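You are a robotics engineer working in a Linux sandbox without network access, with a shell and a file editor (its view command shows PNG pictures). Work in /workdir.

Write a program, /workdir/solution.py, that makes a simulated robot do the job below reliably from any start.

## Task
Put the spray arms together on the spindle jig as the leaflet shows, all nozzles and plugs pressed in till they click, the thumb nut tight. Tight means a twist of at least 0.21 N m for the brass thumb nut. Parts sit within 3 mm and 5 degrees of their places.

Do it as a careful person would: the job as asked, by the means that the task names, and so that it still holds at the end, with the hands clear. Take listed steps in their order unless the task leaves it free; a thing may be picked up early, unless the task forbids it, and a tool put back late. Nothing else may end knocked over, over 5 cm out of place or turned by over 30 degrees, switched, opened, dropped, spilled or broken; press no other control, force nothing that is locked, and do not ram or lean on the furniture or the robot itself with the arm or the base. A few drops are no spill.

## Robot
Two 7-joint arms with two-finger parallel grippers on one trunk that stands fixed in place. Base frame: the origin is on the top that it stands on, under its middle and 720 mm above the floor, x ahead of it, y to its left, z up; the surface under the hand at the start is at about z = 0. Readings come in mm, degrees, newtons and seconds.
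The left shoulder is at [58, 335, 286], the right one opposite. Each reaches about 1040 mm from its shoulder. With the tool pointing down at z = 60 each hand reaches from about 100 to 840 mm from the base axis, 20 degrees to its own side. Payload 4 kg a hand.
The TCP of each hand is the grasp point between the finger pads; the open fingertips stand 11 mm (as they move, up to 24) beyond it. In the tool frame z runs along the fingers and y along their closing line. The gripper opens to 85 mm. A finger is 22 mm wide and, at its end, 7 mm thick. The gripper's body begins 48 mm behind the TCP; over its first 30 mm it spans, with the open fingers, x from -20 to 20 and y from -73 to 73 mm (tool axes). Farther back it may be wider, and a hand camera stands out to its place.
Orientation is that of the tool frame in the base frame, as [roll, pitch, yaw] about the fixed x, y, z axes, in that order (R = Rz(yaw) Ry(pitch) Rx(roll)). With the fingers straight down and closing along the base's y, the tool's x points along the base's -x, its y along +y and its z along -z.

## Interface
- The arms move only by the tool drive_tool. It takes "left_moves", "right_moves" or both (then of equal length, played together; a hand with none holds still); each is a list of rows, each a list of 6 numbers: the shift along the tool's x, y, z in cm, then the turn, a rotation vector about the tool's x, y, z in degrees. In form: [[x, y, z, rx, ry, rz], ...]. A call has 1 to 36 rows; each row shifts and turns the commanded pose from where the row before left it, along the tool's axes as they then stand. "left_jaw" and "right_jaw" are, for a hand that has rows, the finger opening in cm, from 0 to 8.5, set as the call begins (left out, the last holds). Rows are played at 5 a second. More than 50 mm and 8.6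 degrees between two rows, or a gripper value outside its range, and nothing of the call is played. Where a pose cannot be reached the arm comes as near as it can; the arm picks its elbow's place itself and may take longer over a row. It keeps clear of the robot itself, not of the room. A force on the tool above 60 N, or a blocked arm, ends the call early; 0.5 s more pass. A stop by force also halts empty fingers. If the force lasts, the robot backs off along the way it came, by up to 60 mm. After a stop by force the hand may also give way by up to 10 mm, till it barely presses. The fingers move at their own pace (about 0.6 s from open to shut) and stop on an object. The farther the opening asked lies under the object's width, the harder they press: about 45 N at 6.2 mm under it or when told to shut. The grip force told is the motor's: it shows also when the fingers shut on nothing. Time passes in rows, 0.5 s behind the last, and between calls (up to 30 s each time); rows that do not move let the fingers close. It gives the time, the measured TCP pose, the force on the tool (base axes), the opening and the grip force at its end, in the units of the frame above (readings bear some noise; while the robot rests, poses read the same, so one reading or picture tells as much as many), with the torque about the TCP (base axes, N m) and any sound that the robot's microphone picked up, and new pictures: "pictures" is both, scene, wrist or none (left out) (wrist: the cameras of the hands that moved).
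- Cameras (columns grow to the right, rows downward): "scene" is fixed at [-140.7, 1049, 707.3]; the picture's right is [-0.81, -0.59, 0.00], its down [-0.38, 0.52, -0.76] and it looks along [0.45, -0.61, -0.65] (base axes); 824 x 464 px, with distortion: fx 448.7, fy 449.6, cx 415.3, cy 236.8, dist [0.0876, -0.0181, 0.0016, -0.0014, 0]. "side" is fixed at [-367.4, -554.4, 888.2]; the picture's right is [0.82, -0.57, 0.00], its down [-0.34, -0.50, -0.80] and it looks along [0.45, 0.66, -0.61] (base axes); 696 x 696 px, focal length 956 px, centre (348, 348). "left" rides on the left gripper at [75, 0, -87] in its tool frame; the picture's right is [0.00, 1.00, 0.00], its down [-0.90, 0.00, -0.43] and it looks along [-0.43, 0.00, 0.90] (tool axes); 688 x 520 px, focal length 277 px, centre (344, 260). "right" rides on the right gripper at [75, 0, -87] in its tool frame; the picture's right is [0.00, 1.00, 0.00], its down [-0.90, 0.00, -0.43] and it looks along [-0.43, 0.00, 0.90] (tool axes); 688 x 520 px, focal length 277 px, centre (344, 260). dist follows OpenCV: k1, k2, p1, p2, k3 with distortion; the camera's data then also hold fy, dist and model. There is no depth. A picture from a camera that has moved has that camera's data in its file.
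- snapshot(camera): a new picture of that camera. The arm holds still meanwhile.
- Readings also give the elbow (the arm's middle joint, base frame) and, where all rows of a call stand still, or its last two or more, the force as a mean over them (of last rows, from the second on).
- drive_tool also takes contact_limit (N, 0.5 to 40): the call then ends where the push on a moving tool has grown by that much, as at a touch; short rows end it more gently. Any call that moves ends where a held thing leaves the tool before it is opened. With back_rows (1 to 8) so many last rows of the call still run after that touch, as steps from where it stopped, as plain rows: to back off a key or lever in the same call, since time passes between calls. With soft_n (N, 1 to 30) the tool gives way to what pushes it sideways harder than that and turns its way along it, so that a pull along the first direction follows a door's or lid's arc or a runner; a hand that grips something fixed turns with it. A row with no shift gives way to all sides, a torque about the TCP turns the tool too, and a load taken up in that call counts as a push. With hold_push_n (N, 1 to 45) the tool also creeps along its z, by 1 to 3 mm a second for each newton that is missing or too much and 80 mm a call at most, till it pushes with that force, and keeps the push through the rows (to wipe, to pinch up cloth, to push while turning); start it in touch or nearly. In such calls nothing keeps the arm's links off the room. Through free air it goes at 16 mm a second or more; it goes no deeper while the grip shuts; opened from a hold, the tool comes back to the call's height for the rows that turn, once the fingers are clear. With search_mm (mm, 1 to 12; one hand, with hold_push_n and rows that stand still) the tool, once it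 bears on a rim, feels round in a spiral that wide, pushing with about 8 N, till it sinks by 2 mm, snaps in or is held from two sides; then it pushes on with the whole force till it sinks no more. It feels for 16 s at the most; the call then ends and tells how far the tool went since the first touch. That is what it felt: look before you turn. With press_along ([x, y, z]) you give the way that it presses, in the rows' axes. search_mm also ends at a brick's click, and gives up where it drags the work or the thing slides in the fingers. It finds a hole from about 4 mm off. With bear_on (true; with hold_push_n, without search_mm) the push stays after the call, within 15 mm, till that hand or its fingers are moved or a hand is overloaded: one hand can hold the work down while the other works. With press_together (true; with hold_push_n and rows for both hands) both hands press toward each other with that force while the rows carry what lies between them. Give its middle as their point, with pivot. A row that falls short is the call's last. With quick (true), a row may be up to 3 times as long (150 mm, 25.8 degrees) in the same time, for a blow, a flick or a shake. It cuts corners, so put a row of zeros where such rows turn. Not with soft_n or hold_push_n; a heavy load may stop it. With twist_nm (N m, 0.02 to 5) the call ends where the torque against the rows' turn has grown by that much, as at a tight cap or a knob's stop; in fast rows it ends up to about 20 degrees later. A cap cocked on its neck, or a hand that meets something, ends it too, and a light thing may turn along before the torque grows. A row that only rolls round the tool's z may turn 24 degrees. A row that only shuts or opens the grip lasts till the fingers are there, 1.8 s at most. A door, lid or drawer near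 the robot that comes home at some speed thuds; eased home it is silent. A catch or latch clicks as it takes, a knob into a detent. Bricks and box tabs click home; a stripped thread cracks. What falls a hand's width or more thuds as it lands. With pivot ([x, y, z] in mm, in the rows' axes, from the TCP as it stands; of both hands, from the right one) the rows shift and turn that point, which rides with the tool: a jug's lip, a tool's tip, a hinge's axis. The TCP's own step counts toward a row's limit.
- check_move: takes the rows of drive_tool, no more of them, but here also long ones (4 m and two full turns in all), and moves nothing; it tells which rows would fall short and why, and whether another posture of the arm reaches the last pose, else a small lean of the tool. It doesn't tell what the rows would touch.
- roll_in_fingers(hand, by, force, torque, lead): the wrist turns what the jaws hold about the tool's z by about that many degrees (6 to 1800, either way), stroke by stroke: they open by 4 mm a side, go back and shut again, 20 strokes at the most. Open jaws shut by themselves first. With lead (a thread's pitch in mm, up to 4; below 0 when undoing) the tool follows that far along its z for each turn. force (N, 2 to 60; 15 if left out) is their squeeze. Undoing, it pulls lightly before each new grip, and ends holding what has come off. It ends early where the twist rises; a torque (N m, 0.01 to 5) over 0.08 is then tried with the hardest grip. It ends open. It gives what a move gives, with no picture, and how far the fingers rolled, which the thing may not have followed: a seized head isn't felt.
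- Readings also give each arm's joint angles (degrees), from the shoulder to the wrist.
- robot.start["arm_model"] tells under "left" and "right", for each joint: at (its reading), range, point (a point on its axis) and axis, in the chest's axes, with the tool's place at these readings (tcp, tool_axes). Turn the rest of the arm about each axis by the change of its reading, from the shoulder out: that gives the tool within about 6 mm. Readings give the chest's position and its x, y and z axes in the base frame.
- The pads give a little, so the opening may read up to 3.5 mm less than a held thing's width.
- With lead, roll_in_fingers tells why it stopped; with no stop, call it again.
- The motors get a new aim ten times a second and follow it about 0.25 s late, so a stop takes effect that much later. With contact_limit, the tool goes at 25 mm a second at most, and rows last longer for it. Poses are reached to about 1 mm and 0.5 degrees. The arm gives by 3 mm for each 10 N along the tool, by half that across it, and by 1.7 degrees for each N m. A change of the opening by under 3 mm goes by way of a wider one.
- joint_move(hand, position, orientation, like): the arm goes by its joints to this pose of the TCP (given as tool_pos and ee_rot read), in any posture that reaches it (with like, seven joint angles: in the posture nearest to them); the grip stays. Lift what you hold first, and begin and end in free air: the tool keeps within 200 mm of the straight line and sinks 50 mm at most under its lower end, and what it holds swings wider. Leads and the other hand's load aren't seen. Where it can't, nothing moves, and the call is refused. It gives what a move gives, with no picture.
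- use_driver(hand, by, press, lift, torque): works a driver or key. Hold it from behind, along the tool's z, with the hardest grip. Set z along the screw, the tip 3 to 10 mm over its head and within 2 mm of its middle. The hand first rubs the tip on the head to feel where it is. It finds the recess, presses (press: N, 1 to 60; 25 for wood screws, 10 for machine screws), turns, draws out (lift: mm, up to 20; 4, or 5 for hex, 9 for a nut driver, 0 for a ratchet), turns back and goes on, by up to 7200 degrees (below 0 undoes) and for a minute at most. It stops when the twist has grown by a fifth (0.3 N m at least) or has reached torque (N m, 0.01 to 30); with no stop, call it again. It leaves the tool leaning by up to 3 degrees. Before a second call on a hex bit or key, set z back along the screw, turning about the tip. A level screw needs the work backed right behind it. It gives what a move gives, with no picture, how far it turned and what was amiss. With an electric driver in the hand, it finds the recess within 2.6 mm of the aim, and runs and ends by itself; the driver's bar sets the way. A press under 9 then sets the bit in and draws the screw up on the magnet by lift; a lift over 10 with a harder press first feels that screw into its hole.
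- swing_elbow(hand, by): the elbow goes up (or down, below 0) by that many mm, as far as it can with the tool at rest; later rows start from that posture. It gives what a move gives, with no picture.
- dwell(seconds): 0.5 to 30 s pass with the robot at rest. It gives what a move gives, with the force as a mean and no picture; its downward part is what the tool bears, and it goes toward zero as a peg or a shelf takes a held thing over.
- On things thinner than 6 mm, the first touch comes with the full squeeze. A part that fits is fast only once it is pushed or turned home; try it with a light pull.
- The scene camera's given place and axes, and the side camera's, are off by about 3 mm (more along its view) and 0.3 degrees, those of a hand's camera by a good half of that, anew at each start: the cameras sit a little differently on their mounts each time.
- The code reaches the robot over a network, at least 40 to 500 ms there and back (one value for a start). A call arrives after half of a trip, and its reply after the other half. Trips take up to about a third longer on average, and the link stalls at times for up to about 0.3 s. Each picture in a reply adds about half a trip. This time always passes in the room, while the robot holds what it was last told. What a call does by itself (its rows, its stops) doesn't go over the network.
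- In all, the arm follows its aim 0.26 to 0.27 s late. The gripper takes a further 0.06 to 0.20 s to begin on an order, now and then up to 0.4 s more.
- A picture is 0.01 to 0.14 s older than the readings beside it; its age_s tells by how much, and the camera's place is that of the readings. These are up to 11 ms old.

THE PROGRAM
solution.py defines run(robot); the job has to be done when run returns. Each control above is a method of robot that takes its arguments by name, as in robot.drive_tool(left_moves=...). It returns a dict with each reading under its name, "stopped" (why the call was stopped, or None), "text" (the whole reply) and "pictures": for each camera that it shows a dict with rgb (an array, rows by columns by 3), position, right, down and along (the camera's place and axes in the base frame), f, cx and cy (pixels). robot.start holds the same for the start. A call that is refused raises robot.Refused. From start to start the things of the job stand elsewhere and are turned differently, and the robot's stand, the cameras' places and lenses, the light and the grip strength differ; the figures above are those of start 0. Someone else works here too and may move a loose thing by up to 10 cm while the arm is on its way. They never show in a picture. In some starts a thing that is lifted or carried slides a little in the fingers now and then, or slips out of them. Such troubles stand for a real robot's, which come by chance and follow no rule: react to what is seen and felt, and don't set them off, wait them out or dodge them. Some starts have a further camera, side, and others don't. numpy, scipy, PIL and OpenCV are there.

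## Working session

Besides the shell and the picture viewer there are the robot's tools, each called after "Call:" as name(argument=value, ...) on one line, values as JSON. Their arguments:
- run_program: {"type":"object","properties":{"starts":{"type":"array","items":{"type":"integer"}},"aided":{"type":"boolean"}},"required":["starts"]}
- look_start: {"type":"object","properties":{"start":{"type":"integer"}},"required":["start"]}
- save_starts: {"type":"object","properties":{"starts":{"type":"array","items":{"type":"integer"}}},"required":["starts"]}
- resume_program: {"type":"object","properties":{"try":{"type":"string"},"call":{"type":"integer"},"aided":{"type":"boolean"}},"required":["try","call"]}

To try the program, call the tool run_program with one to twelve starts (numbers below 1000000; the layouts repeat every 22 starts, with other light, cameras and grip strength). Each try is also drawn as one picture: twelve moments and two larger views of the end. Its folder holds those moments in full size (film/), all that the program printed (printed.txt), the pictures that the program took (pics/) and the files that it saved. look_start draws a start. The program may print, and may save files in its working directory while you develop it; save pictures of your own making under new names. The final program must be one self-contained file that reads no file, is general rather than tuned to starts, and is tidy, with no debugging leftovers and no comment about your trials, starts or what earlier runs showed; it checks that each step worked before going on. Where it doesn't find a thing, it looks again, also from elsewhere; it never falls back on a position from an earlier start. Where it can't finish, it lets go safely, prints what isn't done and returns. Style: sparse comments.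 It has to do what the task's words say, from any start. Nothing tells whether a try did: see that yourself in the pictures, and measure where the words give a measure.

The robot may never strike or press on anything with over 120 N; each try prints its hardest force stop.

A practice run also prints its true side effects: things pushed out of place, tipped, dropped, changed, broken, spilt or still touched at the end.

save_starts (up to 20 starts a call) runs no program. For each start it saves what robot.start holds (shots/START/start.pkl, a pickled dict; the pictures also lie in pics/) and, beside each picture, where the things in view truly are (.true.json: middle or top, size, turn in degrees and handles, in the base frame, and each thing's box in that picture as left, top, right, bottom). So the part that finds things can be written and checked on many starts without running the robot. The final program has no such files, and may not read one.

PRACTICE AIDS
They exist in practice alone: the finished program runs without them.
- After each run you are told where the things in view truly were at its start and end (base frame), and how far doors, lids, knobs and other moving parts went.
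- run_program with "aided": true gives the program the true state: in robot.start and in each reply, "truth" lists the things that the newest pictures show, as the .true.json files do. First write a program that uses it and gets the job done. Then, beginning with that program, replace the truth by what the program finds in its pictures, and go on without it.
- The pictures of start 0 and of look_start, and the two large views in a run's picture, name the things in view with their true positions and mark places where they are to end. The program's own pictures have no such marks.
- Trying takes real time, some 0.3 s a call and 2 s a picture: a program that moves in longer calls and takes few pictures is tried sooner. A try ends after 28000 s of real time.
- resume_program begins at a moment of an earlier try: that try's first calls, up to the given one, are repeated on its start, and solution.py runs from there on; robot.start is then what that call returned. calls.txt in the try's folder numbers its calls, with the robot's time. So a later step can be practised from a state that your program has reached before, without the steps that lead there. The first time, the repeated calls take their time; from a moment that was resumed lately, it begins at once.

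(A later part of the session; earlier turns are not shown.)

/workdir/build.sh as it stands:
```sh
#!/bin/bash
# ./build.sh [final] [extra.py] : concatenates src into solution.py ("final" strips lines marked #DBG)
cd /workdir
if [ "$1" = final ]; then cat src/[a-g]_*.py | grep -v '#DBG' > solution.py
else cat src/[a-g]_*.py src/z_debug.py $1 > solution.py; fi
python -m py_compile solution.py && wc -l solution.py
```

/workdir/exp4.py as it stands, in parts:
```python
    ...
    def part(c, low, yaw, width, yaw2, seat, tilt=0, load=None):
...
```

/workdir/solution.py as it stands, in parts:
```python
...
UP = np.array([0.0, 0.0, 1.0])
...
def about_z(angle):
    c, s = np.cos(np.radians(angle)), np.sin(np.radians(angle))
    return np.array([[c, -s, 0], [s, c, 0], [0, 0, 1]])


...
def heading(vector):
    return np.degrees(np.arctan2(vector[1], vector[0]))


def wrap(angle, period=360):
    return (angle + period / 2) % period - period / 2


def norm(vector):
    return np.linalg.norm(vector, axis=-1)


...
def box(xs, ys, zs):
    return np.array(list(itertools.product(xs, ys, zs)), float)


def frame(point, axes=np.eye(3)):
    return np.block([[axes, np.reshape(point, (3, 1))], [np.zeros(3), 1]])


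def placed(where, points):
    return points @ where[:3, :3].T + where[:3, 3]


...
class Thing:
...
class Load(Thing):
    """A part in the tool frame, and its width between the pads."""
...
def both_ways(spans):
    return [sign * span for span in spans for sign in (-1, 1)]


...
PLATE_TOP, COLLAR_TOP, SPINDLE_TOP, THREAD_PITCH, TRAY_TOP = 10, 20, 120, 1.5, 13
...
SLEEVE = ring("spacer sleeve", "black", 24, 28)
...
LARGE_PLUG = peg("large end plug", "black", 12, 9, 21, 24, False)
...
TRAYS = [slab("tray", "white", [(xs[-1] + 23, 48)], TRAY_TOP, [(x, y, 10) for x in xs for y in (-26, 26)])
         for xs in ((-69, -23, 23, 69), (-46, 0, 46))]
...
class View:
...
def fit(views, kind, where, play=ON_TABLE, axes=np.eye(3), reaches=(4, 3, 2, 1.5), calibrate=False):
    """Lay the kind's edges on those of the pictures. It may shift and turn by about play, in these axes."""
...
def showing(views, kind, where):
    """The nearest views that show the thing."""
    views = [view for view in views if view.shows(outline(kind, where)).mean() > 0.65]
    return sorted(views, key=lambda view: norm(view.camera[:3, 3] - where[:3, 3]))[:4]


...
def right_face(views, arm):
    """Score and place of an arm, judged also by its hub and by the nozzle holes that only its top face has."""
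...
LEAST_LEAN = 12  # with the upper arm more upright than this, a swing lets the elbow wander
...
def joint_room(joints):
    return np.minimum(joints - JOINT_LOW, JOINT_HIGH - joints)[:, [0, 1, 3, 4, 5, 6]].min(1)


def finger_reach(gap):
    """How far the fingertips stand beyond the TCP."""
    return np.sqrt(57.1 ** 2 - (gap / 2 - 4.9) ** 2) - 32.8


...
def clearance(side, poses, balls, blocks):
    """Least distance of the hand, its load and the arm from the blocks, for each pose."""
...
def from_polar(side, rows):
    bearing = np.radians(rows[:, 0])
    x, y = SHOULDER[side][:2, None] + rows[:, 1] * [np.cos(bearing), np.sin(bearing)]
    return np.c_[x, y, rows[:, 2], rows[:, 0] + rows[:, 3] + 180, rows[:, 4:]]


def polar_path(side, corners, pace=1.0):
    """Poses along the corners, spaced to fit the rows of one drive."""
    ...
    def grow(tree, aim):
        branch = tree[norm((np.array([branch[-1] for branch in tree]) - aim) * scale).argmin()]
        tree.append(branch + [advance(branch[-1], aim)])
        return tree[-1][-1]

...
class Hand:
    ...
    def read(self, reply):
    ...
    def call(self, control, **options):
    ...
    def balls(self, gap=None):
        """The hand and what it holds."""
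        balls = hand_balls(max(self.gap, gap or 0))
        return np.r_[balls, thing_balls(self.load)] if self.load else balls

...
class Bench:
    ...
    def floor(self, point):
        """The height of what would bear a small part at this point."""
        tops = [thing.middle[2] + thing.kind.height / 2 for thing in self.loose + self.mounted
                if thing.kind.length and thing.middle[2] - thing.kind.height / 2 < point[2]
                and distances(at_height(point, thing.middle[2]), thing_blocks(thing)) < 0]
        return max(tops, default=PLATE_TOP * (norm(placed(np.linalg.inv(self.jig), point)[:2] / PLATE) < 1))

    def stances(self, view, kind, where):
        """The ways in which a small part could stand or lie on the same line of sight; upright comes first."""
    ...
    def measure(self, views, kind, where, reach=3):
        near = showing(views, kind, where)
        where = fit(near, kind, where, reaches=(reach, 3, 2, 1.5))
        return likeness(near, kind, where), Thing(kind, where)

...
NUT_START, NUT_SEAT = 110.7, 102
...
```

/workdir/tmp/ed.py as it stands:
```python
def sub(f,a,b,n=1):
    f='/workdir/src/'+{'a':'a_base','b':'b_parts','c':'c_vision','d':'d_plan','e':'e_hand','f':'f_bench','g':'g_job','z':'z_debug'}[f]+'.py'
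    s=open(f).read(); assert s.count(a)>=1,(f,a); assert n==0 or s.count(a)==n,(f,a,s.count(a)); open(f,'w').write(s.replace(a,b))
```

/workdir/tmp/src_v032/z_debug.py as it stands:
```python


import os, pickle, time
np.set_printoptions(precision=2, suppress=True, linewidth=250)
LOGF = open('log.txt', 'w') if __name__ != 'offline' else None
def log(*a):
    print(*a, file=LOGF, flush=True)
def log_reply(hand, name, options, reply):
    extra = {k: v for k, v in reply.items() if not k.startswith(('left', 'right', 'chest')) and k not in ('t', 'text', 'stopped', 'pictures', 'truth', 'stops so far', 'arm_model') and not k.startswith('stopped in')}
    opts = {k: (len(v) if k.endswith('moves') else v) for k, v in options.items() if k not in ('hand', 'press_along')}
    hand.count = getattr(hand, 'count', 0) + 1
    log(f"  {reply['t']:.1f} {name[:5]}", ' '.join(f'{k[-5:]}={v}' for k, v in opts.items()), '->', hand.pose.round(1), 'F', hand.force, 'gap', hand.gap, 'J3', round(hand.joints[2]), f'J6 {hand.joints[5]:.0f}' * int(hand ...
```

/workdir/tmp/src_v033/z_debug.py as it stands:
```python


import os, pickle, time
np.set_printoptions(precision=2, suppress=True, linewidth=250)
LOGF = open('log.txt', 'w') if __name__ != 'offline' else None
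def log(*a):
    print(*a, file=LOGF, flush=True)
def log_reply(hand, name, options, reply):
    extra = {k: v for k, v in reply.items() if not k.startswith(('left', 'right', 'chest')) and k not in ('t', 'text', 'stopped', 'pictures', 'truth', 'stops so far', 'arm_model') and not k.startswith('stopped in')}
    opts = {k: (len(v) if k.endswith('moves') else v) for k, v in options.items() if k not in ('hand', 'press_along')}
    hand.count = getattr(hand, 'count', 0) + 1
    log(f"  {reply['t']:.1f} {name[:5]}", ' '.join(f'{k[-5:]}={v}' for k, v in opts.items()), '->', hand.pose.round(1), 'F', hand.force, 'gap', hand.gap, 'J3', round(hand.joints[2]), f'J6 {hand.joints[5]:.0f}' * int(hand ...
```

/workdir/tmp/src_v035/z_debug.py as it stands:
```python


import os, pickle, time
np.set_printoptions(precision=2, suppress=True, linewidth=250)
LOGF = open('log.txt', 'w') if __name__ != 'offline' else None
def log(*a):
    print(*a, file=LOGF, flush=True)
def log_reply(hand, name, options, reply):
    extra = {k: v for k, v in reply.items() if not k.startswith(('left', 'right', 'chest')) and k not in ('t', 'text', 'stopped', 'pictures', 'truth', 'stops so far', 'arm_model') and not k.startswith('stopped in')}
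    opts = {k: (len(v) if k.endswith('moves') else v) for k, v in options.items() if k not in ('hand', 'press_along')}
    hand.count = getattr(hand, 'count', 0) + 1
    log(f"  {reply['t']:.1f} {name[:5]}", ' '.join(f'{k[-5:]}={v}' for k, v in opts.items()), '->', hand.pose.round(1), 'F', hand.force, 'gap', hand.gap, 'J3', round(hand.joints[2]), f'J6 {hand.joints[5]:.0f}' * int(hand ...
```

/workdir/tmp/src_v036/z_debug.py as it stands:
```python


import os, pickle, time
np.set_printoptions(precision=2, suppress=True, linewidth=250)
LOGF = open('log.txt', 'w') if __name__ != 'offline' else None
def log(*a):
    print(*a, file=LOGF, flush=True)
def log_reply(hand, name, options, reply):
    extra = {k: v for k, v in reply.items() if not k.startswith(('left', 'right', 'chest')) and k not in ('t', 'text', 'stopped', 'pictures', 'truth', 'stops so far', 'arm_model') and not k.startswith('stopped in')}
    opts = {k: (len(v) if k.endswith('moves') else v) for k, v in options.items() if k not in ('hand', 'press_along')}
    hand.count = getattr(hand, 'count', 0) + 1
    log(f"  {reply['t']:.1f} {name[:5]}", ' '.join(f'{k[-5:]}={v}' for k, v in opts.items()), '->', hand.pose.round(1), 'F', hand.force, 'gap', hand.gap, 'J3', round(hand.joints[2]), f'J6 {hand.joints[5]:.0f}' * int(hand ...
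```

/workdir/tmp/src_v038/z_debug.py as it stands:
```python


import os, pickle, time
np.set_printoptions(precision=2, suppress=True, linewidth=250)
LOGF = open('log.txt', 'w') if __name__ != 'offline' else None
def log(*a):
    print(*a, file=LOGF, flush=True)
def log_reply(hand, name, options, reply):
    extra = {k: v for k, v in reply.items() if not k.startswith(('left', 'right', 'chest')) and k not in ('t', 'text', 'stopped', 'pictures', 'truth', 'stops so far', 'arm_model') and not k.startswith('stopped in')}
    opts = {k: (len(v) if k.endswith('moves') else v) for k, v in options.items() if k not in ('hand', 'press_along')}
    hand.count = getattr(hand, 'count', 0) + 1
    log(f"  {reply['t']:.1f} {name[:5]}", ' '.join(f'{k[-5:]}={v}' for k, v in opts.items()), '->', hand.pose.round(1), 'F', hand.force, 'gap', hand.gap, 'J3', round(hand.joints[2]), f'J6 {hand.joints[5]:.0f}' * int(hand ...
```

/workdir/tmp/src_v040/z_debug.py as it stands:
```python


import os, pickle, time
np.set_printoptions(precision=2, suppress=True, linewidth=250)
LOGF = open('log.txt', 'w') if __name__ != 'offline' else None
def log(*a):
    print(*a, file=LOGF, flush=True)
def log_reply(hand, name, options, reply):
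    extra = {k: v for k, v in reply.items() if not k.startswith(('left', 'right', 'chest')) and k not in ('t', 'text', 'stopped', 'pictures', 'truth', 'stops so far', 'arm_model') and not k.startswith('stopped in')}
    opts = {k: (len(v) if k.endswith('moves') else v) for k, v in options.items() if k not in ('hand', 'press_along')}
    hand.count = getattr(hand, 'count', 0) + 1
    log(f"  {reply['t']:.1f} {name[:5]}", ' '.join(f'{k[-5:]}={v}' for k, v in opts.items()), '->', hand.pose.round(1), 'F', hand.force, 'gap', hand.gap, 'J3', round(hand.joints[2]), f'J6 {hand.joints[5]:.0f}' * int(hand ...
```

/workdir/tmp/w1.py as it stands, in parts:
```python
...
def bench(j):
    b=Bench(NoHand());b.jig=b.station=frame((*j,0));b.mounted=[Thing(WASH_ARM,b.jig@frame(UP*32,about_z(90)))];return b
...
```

```bash
cd /workdir && grep -n "force\b" src/z_debug.py | cut -c1-120; cat tmp/ed.py; for f in src/[a-g]_*.py; do grep -v '#DBG' $f | awk -v f=$(basename $f | cut -c1) 'length>120{print f": "$0}'; done
```

```text
12:    log(f"  {reply['t']:.1f} {name[:5]}", ' '.join(f'{k[-5:]}={v}' for k, v in opts.items()), '->', hand.pose.round(1
def sub(f,a,b,n=1):
    f='/workdir/src/'+{'a':'a_base','b':'b_parts','c':'c_vision','d':'d_plan','e':'e_hand','f':'f_bench','g':'g_job','z':'z_debug'}[f]+'.py'
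    s=open(f).read(); assert s.count(a)>=1,(f,a); assert n==0 or s.count(a)==n,(f,a,s.count(a)); open(f,'w').write(s.replace(a,b))
c:         free = (rows < tips + np.maximum(aside - 2.3 * gap / 2 - 70, 0) * 0.25) | ((aside < 2.2 * gap / 2) & (rows < 428))
c:         return glare | (saturation > 0.25) & (abs(wrap(heading((2 * red - green - blue, 1.73 * (green - blue))) - hue)) < spread)
c:     return [frame(pose[:3], Rotation.from_euler("ZYX", pose[3:], degrees=True).as_matrix()) @ frame(-half) for pose in best]
d:         aim = own[chance.integers(len(own))][-1] + chance.normal((0, 15, 20, 0, 0, 0), chance.choice((20, 60, 150))) / scale
d:             return np.vstack([from_polar(side, a[None])] + [polar_path(side, leg, 0.45)[1:] for leg in zip(kept, kept[1:])])
d:         return [block(thing.middle, (a[0], b[1], kind.height / 2), axes) for a, b in zip(kind.edge, kind.edge[1:] or kind.edge)]
d:              ((-158, 192), (-900, -422), (0, 22)), ((-140, 175), (-900, -450), (0, 60)), ((250, 360), (-212, 212), (0, 150))]
e:                 self.call("joint_move", hand=self.side, like=(self.joints + (joints - self.joints) / left).tolist(), **place)
e:         guesses = [self.where @ frame(pads, about_y(swing)) @ frame(-pads) @ load.where @ frame((x, 0, z)) for swing, x, z in slips]
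e:         fits = [fit(views, load.kind, where, [2, 1, 2, 1e-3, 10, 1e-3], self.axes, (6, 4, 3, 2, 1.5)) for where in guesses]
f:         arms = [placed(arm.where, box((x - 20, x + 20), (-arm.kind.width / 2, arm.kind.width / 2), (0, arm.kind.height)))
f:         room = np.min([joint_room(joints), joints[:, 1] - LEAST_LEAN, clearance("left", poses, hand.balls(), blocks) - 20], 0)
f:             yield frame(spot + (eye - spot) * (self.floor(spot) + height - spot[2]) / (eye - spot)[2] - axes @ head, axes)
f:             others = [self.measure(near, thing.kind, where, 4) for where in self.stances(steepest, thing.kind, thing.where)]
f:         holes = [placed(tray.where, line.mean(0)) for tray in self.loose if tray.kind in TRAYS for line in tray.kind.lines[1:]]
f:                    for spot in placed(arm.where, box(np.arange(-0.5, 0.5, 0.02) * arm.kind.length, (-5, 5), (arm.kind.height,)))]
f:         places = [arm.where if arm.askew else fit(views, kind, frame(arm.middle * [1, 1, 0], about_z(heading(arm.where[:, 0]))))
f:         options = [right_face(near, Thing(kind, where)) for where in places if len(near := showing(views, kind, where)) > 1]
f:         """Look round a spot from several sides for what is missing, and for what has been knocked from its place there."""
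f:                 if len(showing(views, thing.kind, thing.where)) > 1 and self.measure(views, thing.kind, thing.where)[0] < 0.3:
f:                 rivals += [self.measure(views, kind, where) for kind in (SLEEVE, LARGE_PLUG) if thing.kind.colour == "black"]
f:         yaws, xs = (range(0, 180, 15), np.linspace(-0.47, 0.47, 11) * kind.length) if kind.length and stance else ([0], [0])
g:     return Load(kind, frame([offset * np.sign(tilt), 0, finger_reach(width) - 5] - axes @ [along, 0, height], axes), width)
g:     return Load(kind, frame(tip + axes @ (min(kind.width / 2 - 1.4, 8) * UP - corner * part[:, 2]), axes @ part), kind.width)
g:     """The ways to hold a part: handicap, load, and the stance in which it then goes to an open place (None: to the jig)."""
g:     """One of these poses on a cornered part, and the stroke that draws it toward the open. A lying part goes along its axis."""
g:     for angle in range(0, 360, 30) if thing.stance else heading(thing.where[:, 2]) + np.array([0, 25, -25, 180, 155, 205]):
g:         """The part to take next, the way to hold it, the pose for that and where it goes; nothing if there is no room."""
g:         bench.loose = [thing for thing in bench.loose if thing.kind is not kind or norm(thing.middle - part.middle) > 15]
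```

```bash
cd /workdir/tmp && cp ../solution.py before_tidy.py && python - <<'E'
from ed import sub
sub('g','NUT_TRAVEL = 360 * (NUT_START - NUT_SEAT) / THREAD_PITCH\n','')
sub('e','self.force = np.array(reply[f"{self.side}_ft_force"], float)','self.force = np.array(reply[f"{self.side}_ft_force"], float)  #DBG')
sub('g',"                log('TROUBLE', trouble); print(trouble)  #DBG\n","                log('TROUBLE', trouble)  #DBG\n                print(f\"Setback: {trouble}.\")\n")
sub('c','''        free = (rows < tips + np.maximum(aside - 2.3 * gap / 2 - 70, 0) * 0.25) | ((aside < 2.2 * gap / 2) & (rows < 428))
''','''        free = rows < tips + np.maximum(aside - 2.3 * gap / 2 - 70, 0) * 0.25
        free |= (aside < 2.2 * gap / 2) & (rows < 428)
''')
sub('c','''        return glare | (saturation > 0.25) & (abs(wrap(heading((2 * red - green - blue, 1.73 * (green - blue))) - hue)) < spread)
''','''        seen = heading((2 * red - green - blue, 1.73 * (green - blue)))
        return glare | (saturation > 0.25) & (abs(wrap(seen - hue)) < spread)
''')
sub('c','''as_matrix()) @ frame(-half) for pose in best]''','''as_matrix()) @ frame(-half)
            for pose in best]''')
sub('d','''        aim = own[chance.integers(len(own))][-1] + chance.normal((0, 15, 20, 0, 0, 0), chance.choice((20, 60, 150))) / scale
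        tip = grow(own, aim)
''','''        origin = own[chance.integers(len(own))][-1]
        tip = grow(own, origin + chance.normal((0, 15, 20, 0, 0, 0), chance.choice((20, 60, 150))) / scale)
''')
sub('d','''            return np.vstack([from_polar(side, a[None])] + [polar_path(side, leg, 0.45)[1:] for leg in zip(kept, kept[1:])])
''','''            legs = [polar_path(side, leg, 0.45)[1:] for leg in zip(kept, kept[1:])]
            return np.vstack([from_polar(side, a[None])] + legs)
''')
sub('d','''axes) for a, b in zip(kind.edge, kind.edge[1:] or kind.edge)]''','''axes)
                for a, b in zip(kind.edge, kind.edge[1:] or kind.edge)]''')
sub('d','''(0, 60)), ((250, 360), (-212, 212), (0, 150))]''','''(0, 60)),
             ((250, 360), (-212, 212), (0, 150))]''')
sub('e','''                self.call("joint_move", hand=self.side, like=(self.joints + (joints - self.joints) / left).tolist(), **place)
''','''                like = self.joints + (joints - self.joints) / left
                self.call("joint_move", hand=self.side, like=like.tolist(), **place)
''')
sub('e','''frame((x, 0, z)) for swing, x, z in slips]''','''frame((x, 0, z))
                   for swing, x, z in slips]''')
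sub('e','''(6, 4, 3, 2, 1.5)) for where in guesses]''','''(6, 4, 3, 2, 1.5))
                for where in guesses]''')
sub('f','''box((x - 20, x + 20), (-arm.kind.width / 2, arm.kind.width / 2), (0, arm.kind.height)))''','''box((x - 20, x + 20), both_ways((arm.kind.width / 2,)), (0, arm.kind.height)))''')
sub('f','''        room = np.min([joint_room(joints), joints[:, 1] - LEAST_LEAN, clearance("left", poses, hand.balls(), blocks) - 20], 0)
''','''        room = clearance("left", poses, hand.balls(), blocks) - 20
        room = np.min([room, joint_room(joints), joints[:, 1] - LEAST_LEAN], 0)
''')
sub('f','''            yield frame(spot + (eye - spot) * (self.floor(spot) + height - spot[2]) / (eye - spot)[2] - axes @ head, axes)
''','''            rise = self.floor(spot) + height - spot[2]
            yield frame(spot + (eye - spot) * rise / (eye - spot)[2] - axes @ head, axes)
''')
sub('f','''where, 4) for where in self.stances(steepest, thing.kind, thing.where)]''','''where, 4)
                      for where in self.stances(steepest, thing.kind, thing.where)]''')
sub('f','''line.mean(0)) for tray in self.loose if tray.kind in TRAYS for line''','''line.mean(0))
                 for tray in self.loose if tray.kind in TRAYS for line''')
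sub('f','''        places += [frame(spot) for arm in self.mounted if arm.kind.length
                   for spot in placed(arm.where, box(np.arange(-0.5, 0.5, 0.02) * arm.kind.length, (-5, 5), (arm.kind.height,)))]
''','''        for arm in [thing for thing in self.mounted if thing.kind.length]:
            top = box(np.arange(-0.5, 0.5, 0.02) * arm.kind.length, (-5, 5), (arm.kind.height,))
            places += [frame(spot) for spot in placed(arm.where, top)]
''')
sub('f','''        places = [arm.where if arm.askew else fit(views, kind, frame(arm.middle * [1, 1, 0], about_z(heading(arm.where[:, 0]))))
                  for arm in arms]
        options = [right_face(near, Thing(kind, where)) for where in places if len(near := showing(views, kind, where)) > 1]
''','''        flat = [frame(arm.middle * [1, 1, 0], about_z(heading(arm.where[:, 0]))) for arm in arms]
        places = [arm.where if arm.askew else fit(views, kind, where) for arm, where in zip(arms, flat)]
        options = [right_face(near, Thing(kind, where))
                   for where in places if len(near := showing(views, kind, where)) > 1]
''')
sub('f','for what is missing, and for what has been knocked from its place there.','for what is missing, or has been knocked from its place there.')
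sub('f','''                if len(showing(views, thing.kind, thing.where)) > 1 and self.measure(views, thing.kind, thing.where)[0] < 0.3:
''','''                in_view = len(showing(views, thing.kind, thing.where)) > 1
                if in_view and self.measure(views, thing.kind, thing.where)[0] < 0.3:
''')
sub('f','''                rivals += [self.measure(views, kind, where) for kind in (SLEEVE, LARGE_PLUG) if thing.kind.colour == "black"]
''','''                if thing.kind.colour == "black":
                    rivals += [self.measure(views, kind, where) for kind in (SLEEVE, LARGE_PLUG)]
''')
sub('f','''        yaws, xs = (range(0, 180, 15), np.linspace(-0.47, 0.47, 11) * kind.length) if kind.length and stance else ([0], [0])
''','''        long = kind.length and stance
        yaws, xs = (range(0, 180, 15), np.linspace(-0.47, 0.47, 11) * kind.length) if long else ([0], [0])
''')
sub('g','''    return Load(kind, frame([offset * np.sign(tilt), 0, finger_reach(width) - 5] - axes @ [along, 0, height], axes), width)
''','''    pads = [offset * np.sign(tilt), 0, finger_reach(width) - 5]
    return Load(kind, frame(pads - axes @ [along, 0, height], axes), width)
''')
sub('g','''    return Load(kind, frame(tip + axes @ (min(kind.width / 2 - 1.4, 8) * UP - corner * part[:, 2]), axes @ part), kind.width)
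''','''    foot = min(kind.width / 2 - 1.4, 8) * UP - corner * part[:, 2]
    return Load(kind, frame(tip + axes @ foot, axes @ part), kind.width)
''')
sub('g','and the stance in which it then goes to an open place (None: to the jig).','and the stance in which it is then set down (None: on the jig).')
sub('g','"""One of these poses on a cornered part, and the stroke that draws it toward the open. A lying part goes along its axis."""','"""One of these poses on a cornered part, and the stroke that draws it toward the open: along its axis if it lies."""')
sub('g','''    for angle in range(0, 360, 30) if thing.stance else heading(thing.where[:, 2]) + np.array([0, 25, -25, 180, 155, 205]):
''','''    lengthwise = heading(thing.where[:, 2]) + np.array([0, 25, -25, 180, 155, 205])
    for angle in range(0, 360, 30) if thing.stance else lengthwise:
''')
sub('g','and where it goes; nothing if there is no room.','and where it goes; empty without room.')
sub('g','''        bench.loose = [thing for thing in bench.loose if thing.kind is not kind or norm(thing.middle - part.middle) > 15]
''','''        bench.loose = [thing for thing in bench.loose
                       if thing.kind is not kind or norm(thing.middle - part.middle) > 15]
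''')
sub('g','''and the stroke that draws it toward the open: along its axis if it lies."""''','''and the stroke that draws it into the open (lengthwise if it lies)."""''')
E
cd .. && ./build.sh final && awk 'length>120{print FNR": "length}' solution.py; diff <(python -c "import ast;print(ast.unparse(ast.parse(open('tmp/before_tidy.py').read())))") <(python -c "import ast;print(ast.unparse(ast.parse(open('solution.py').read())))") | grep -c '^>' ; ./build.sh >/dev/null; cd tmp; (timeout 500 python p1.py 0 2>&1 | tail -4 | cut -c1-200)
```

```text
1780 solution.py
37
14 5 
16 6 smallen[139. 355.] t46 r3.1 RELAY
18 8 
20 10 rinseno[23. 82.] t46 r3.4
```

```bash
cd /workdir && rm -rf tmp/src_v042 && cp -r src tmp/src_v042 && ./build.sh final && cp solution.py tmp/final_v042.py && grep -c "log(\|truth\|DBG" solution.py
```

```text
1780 solution.py
0
```

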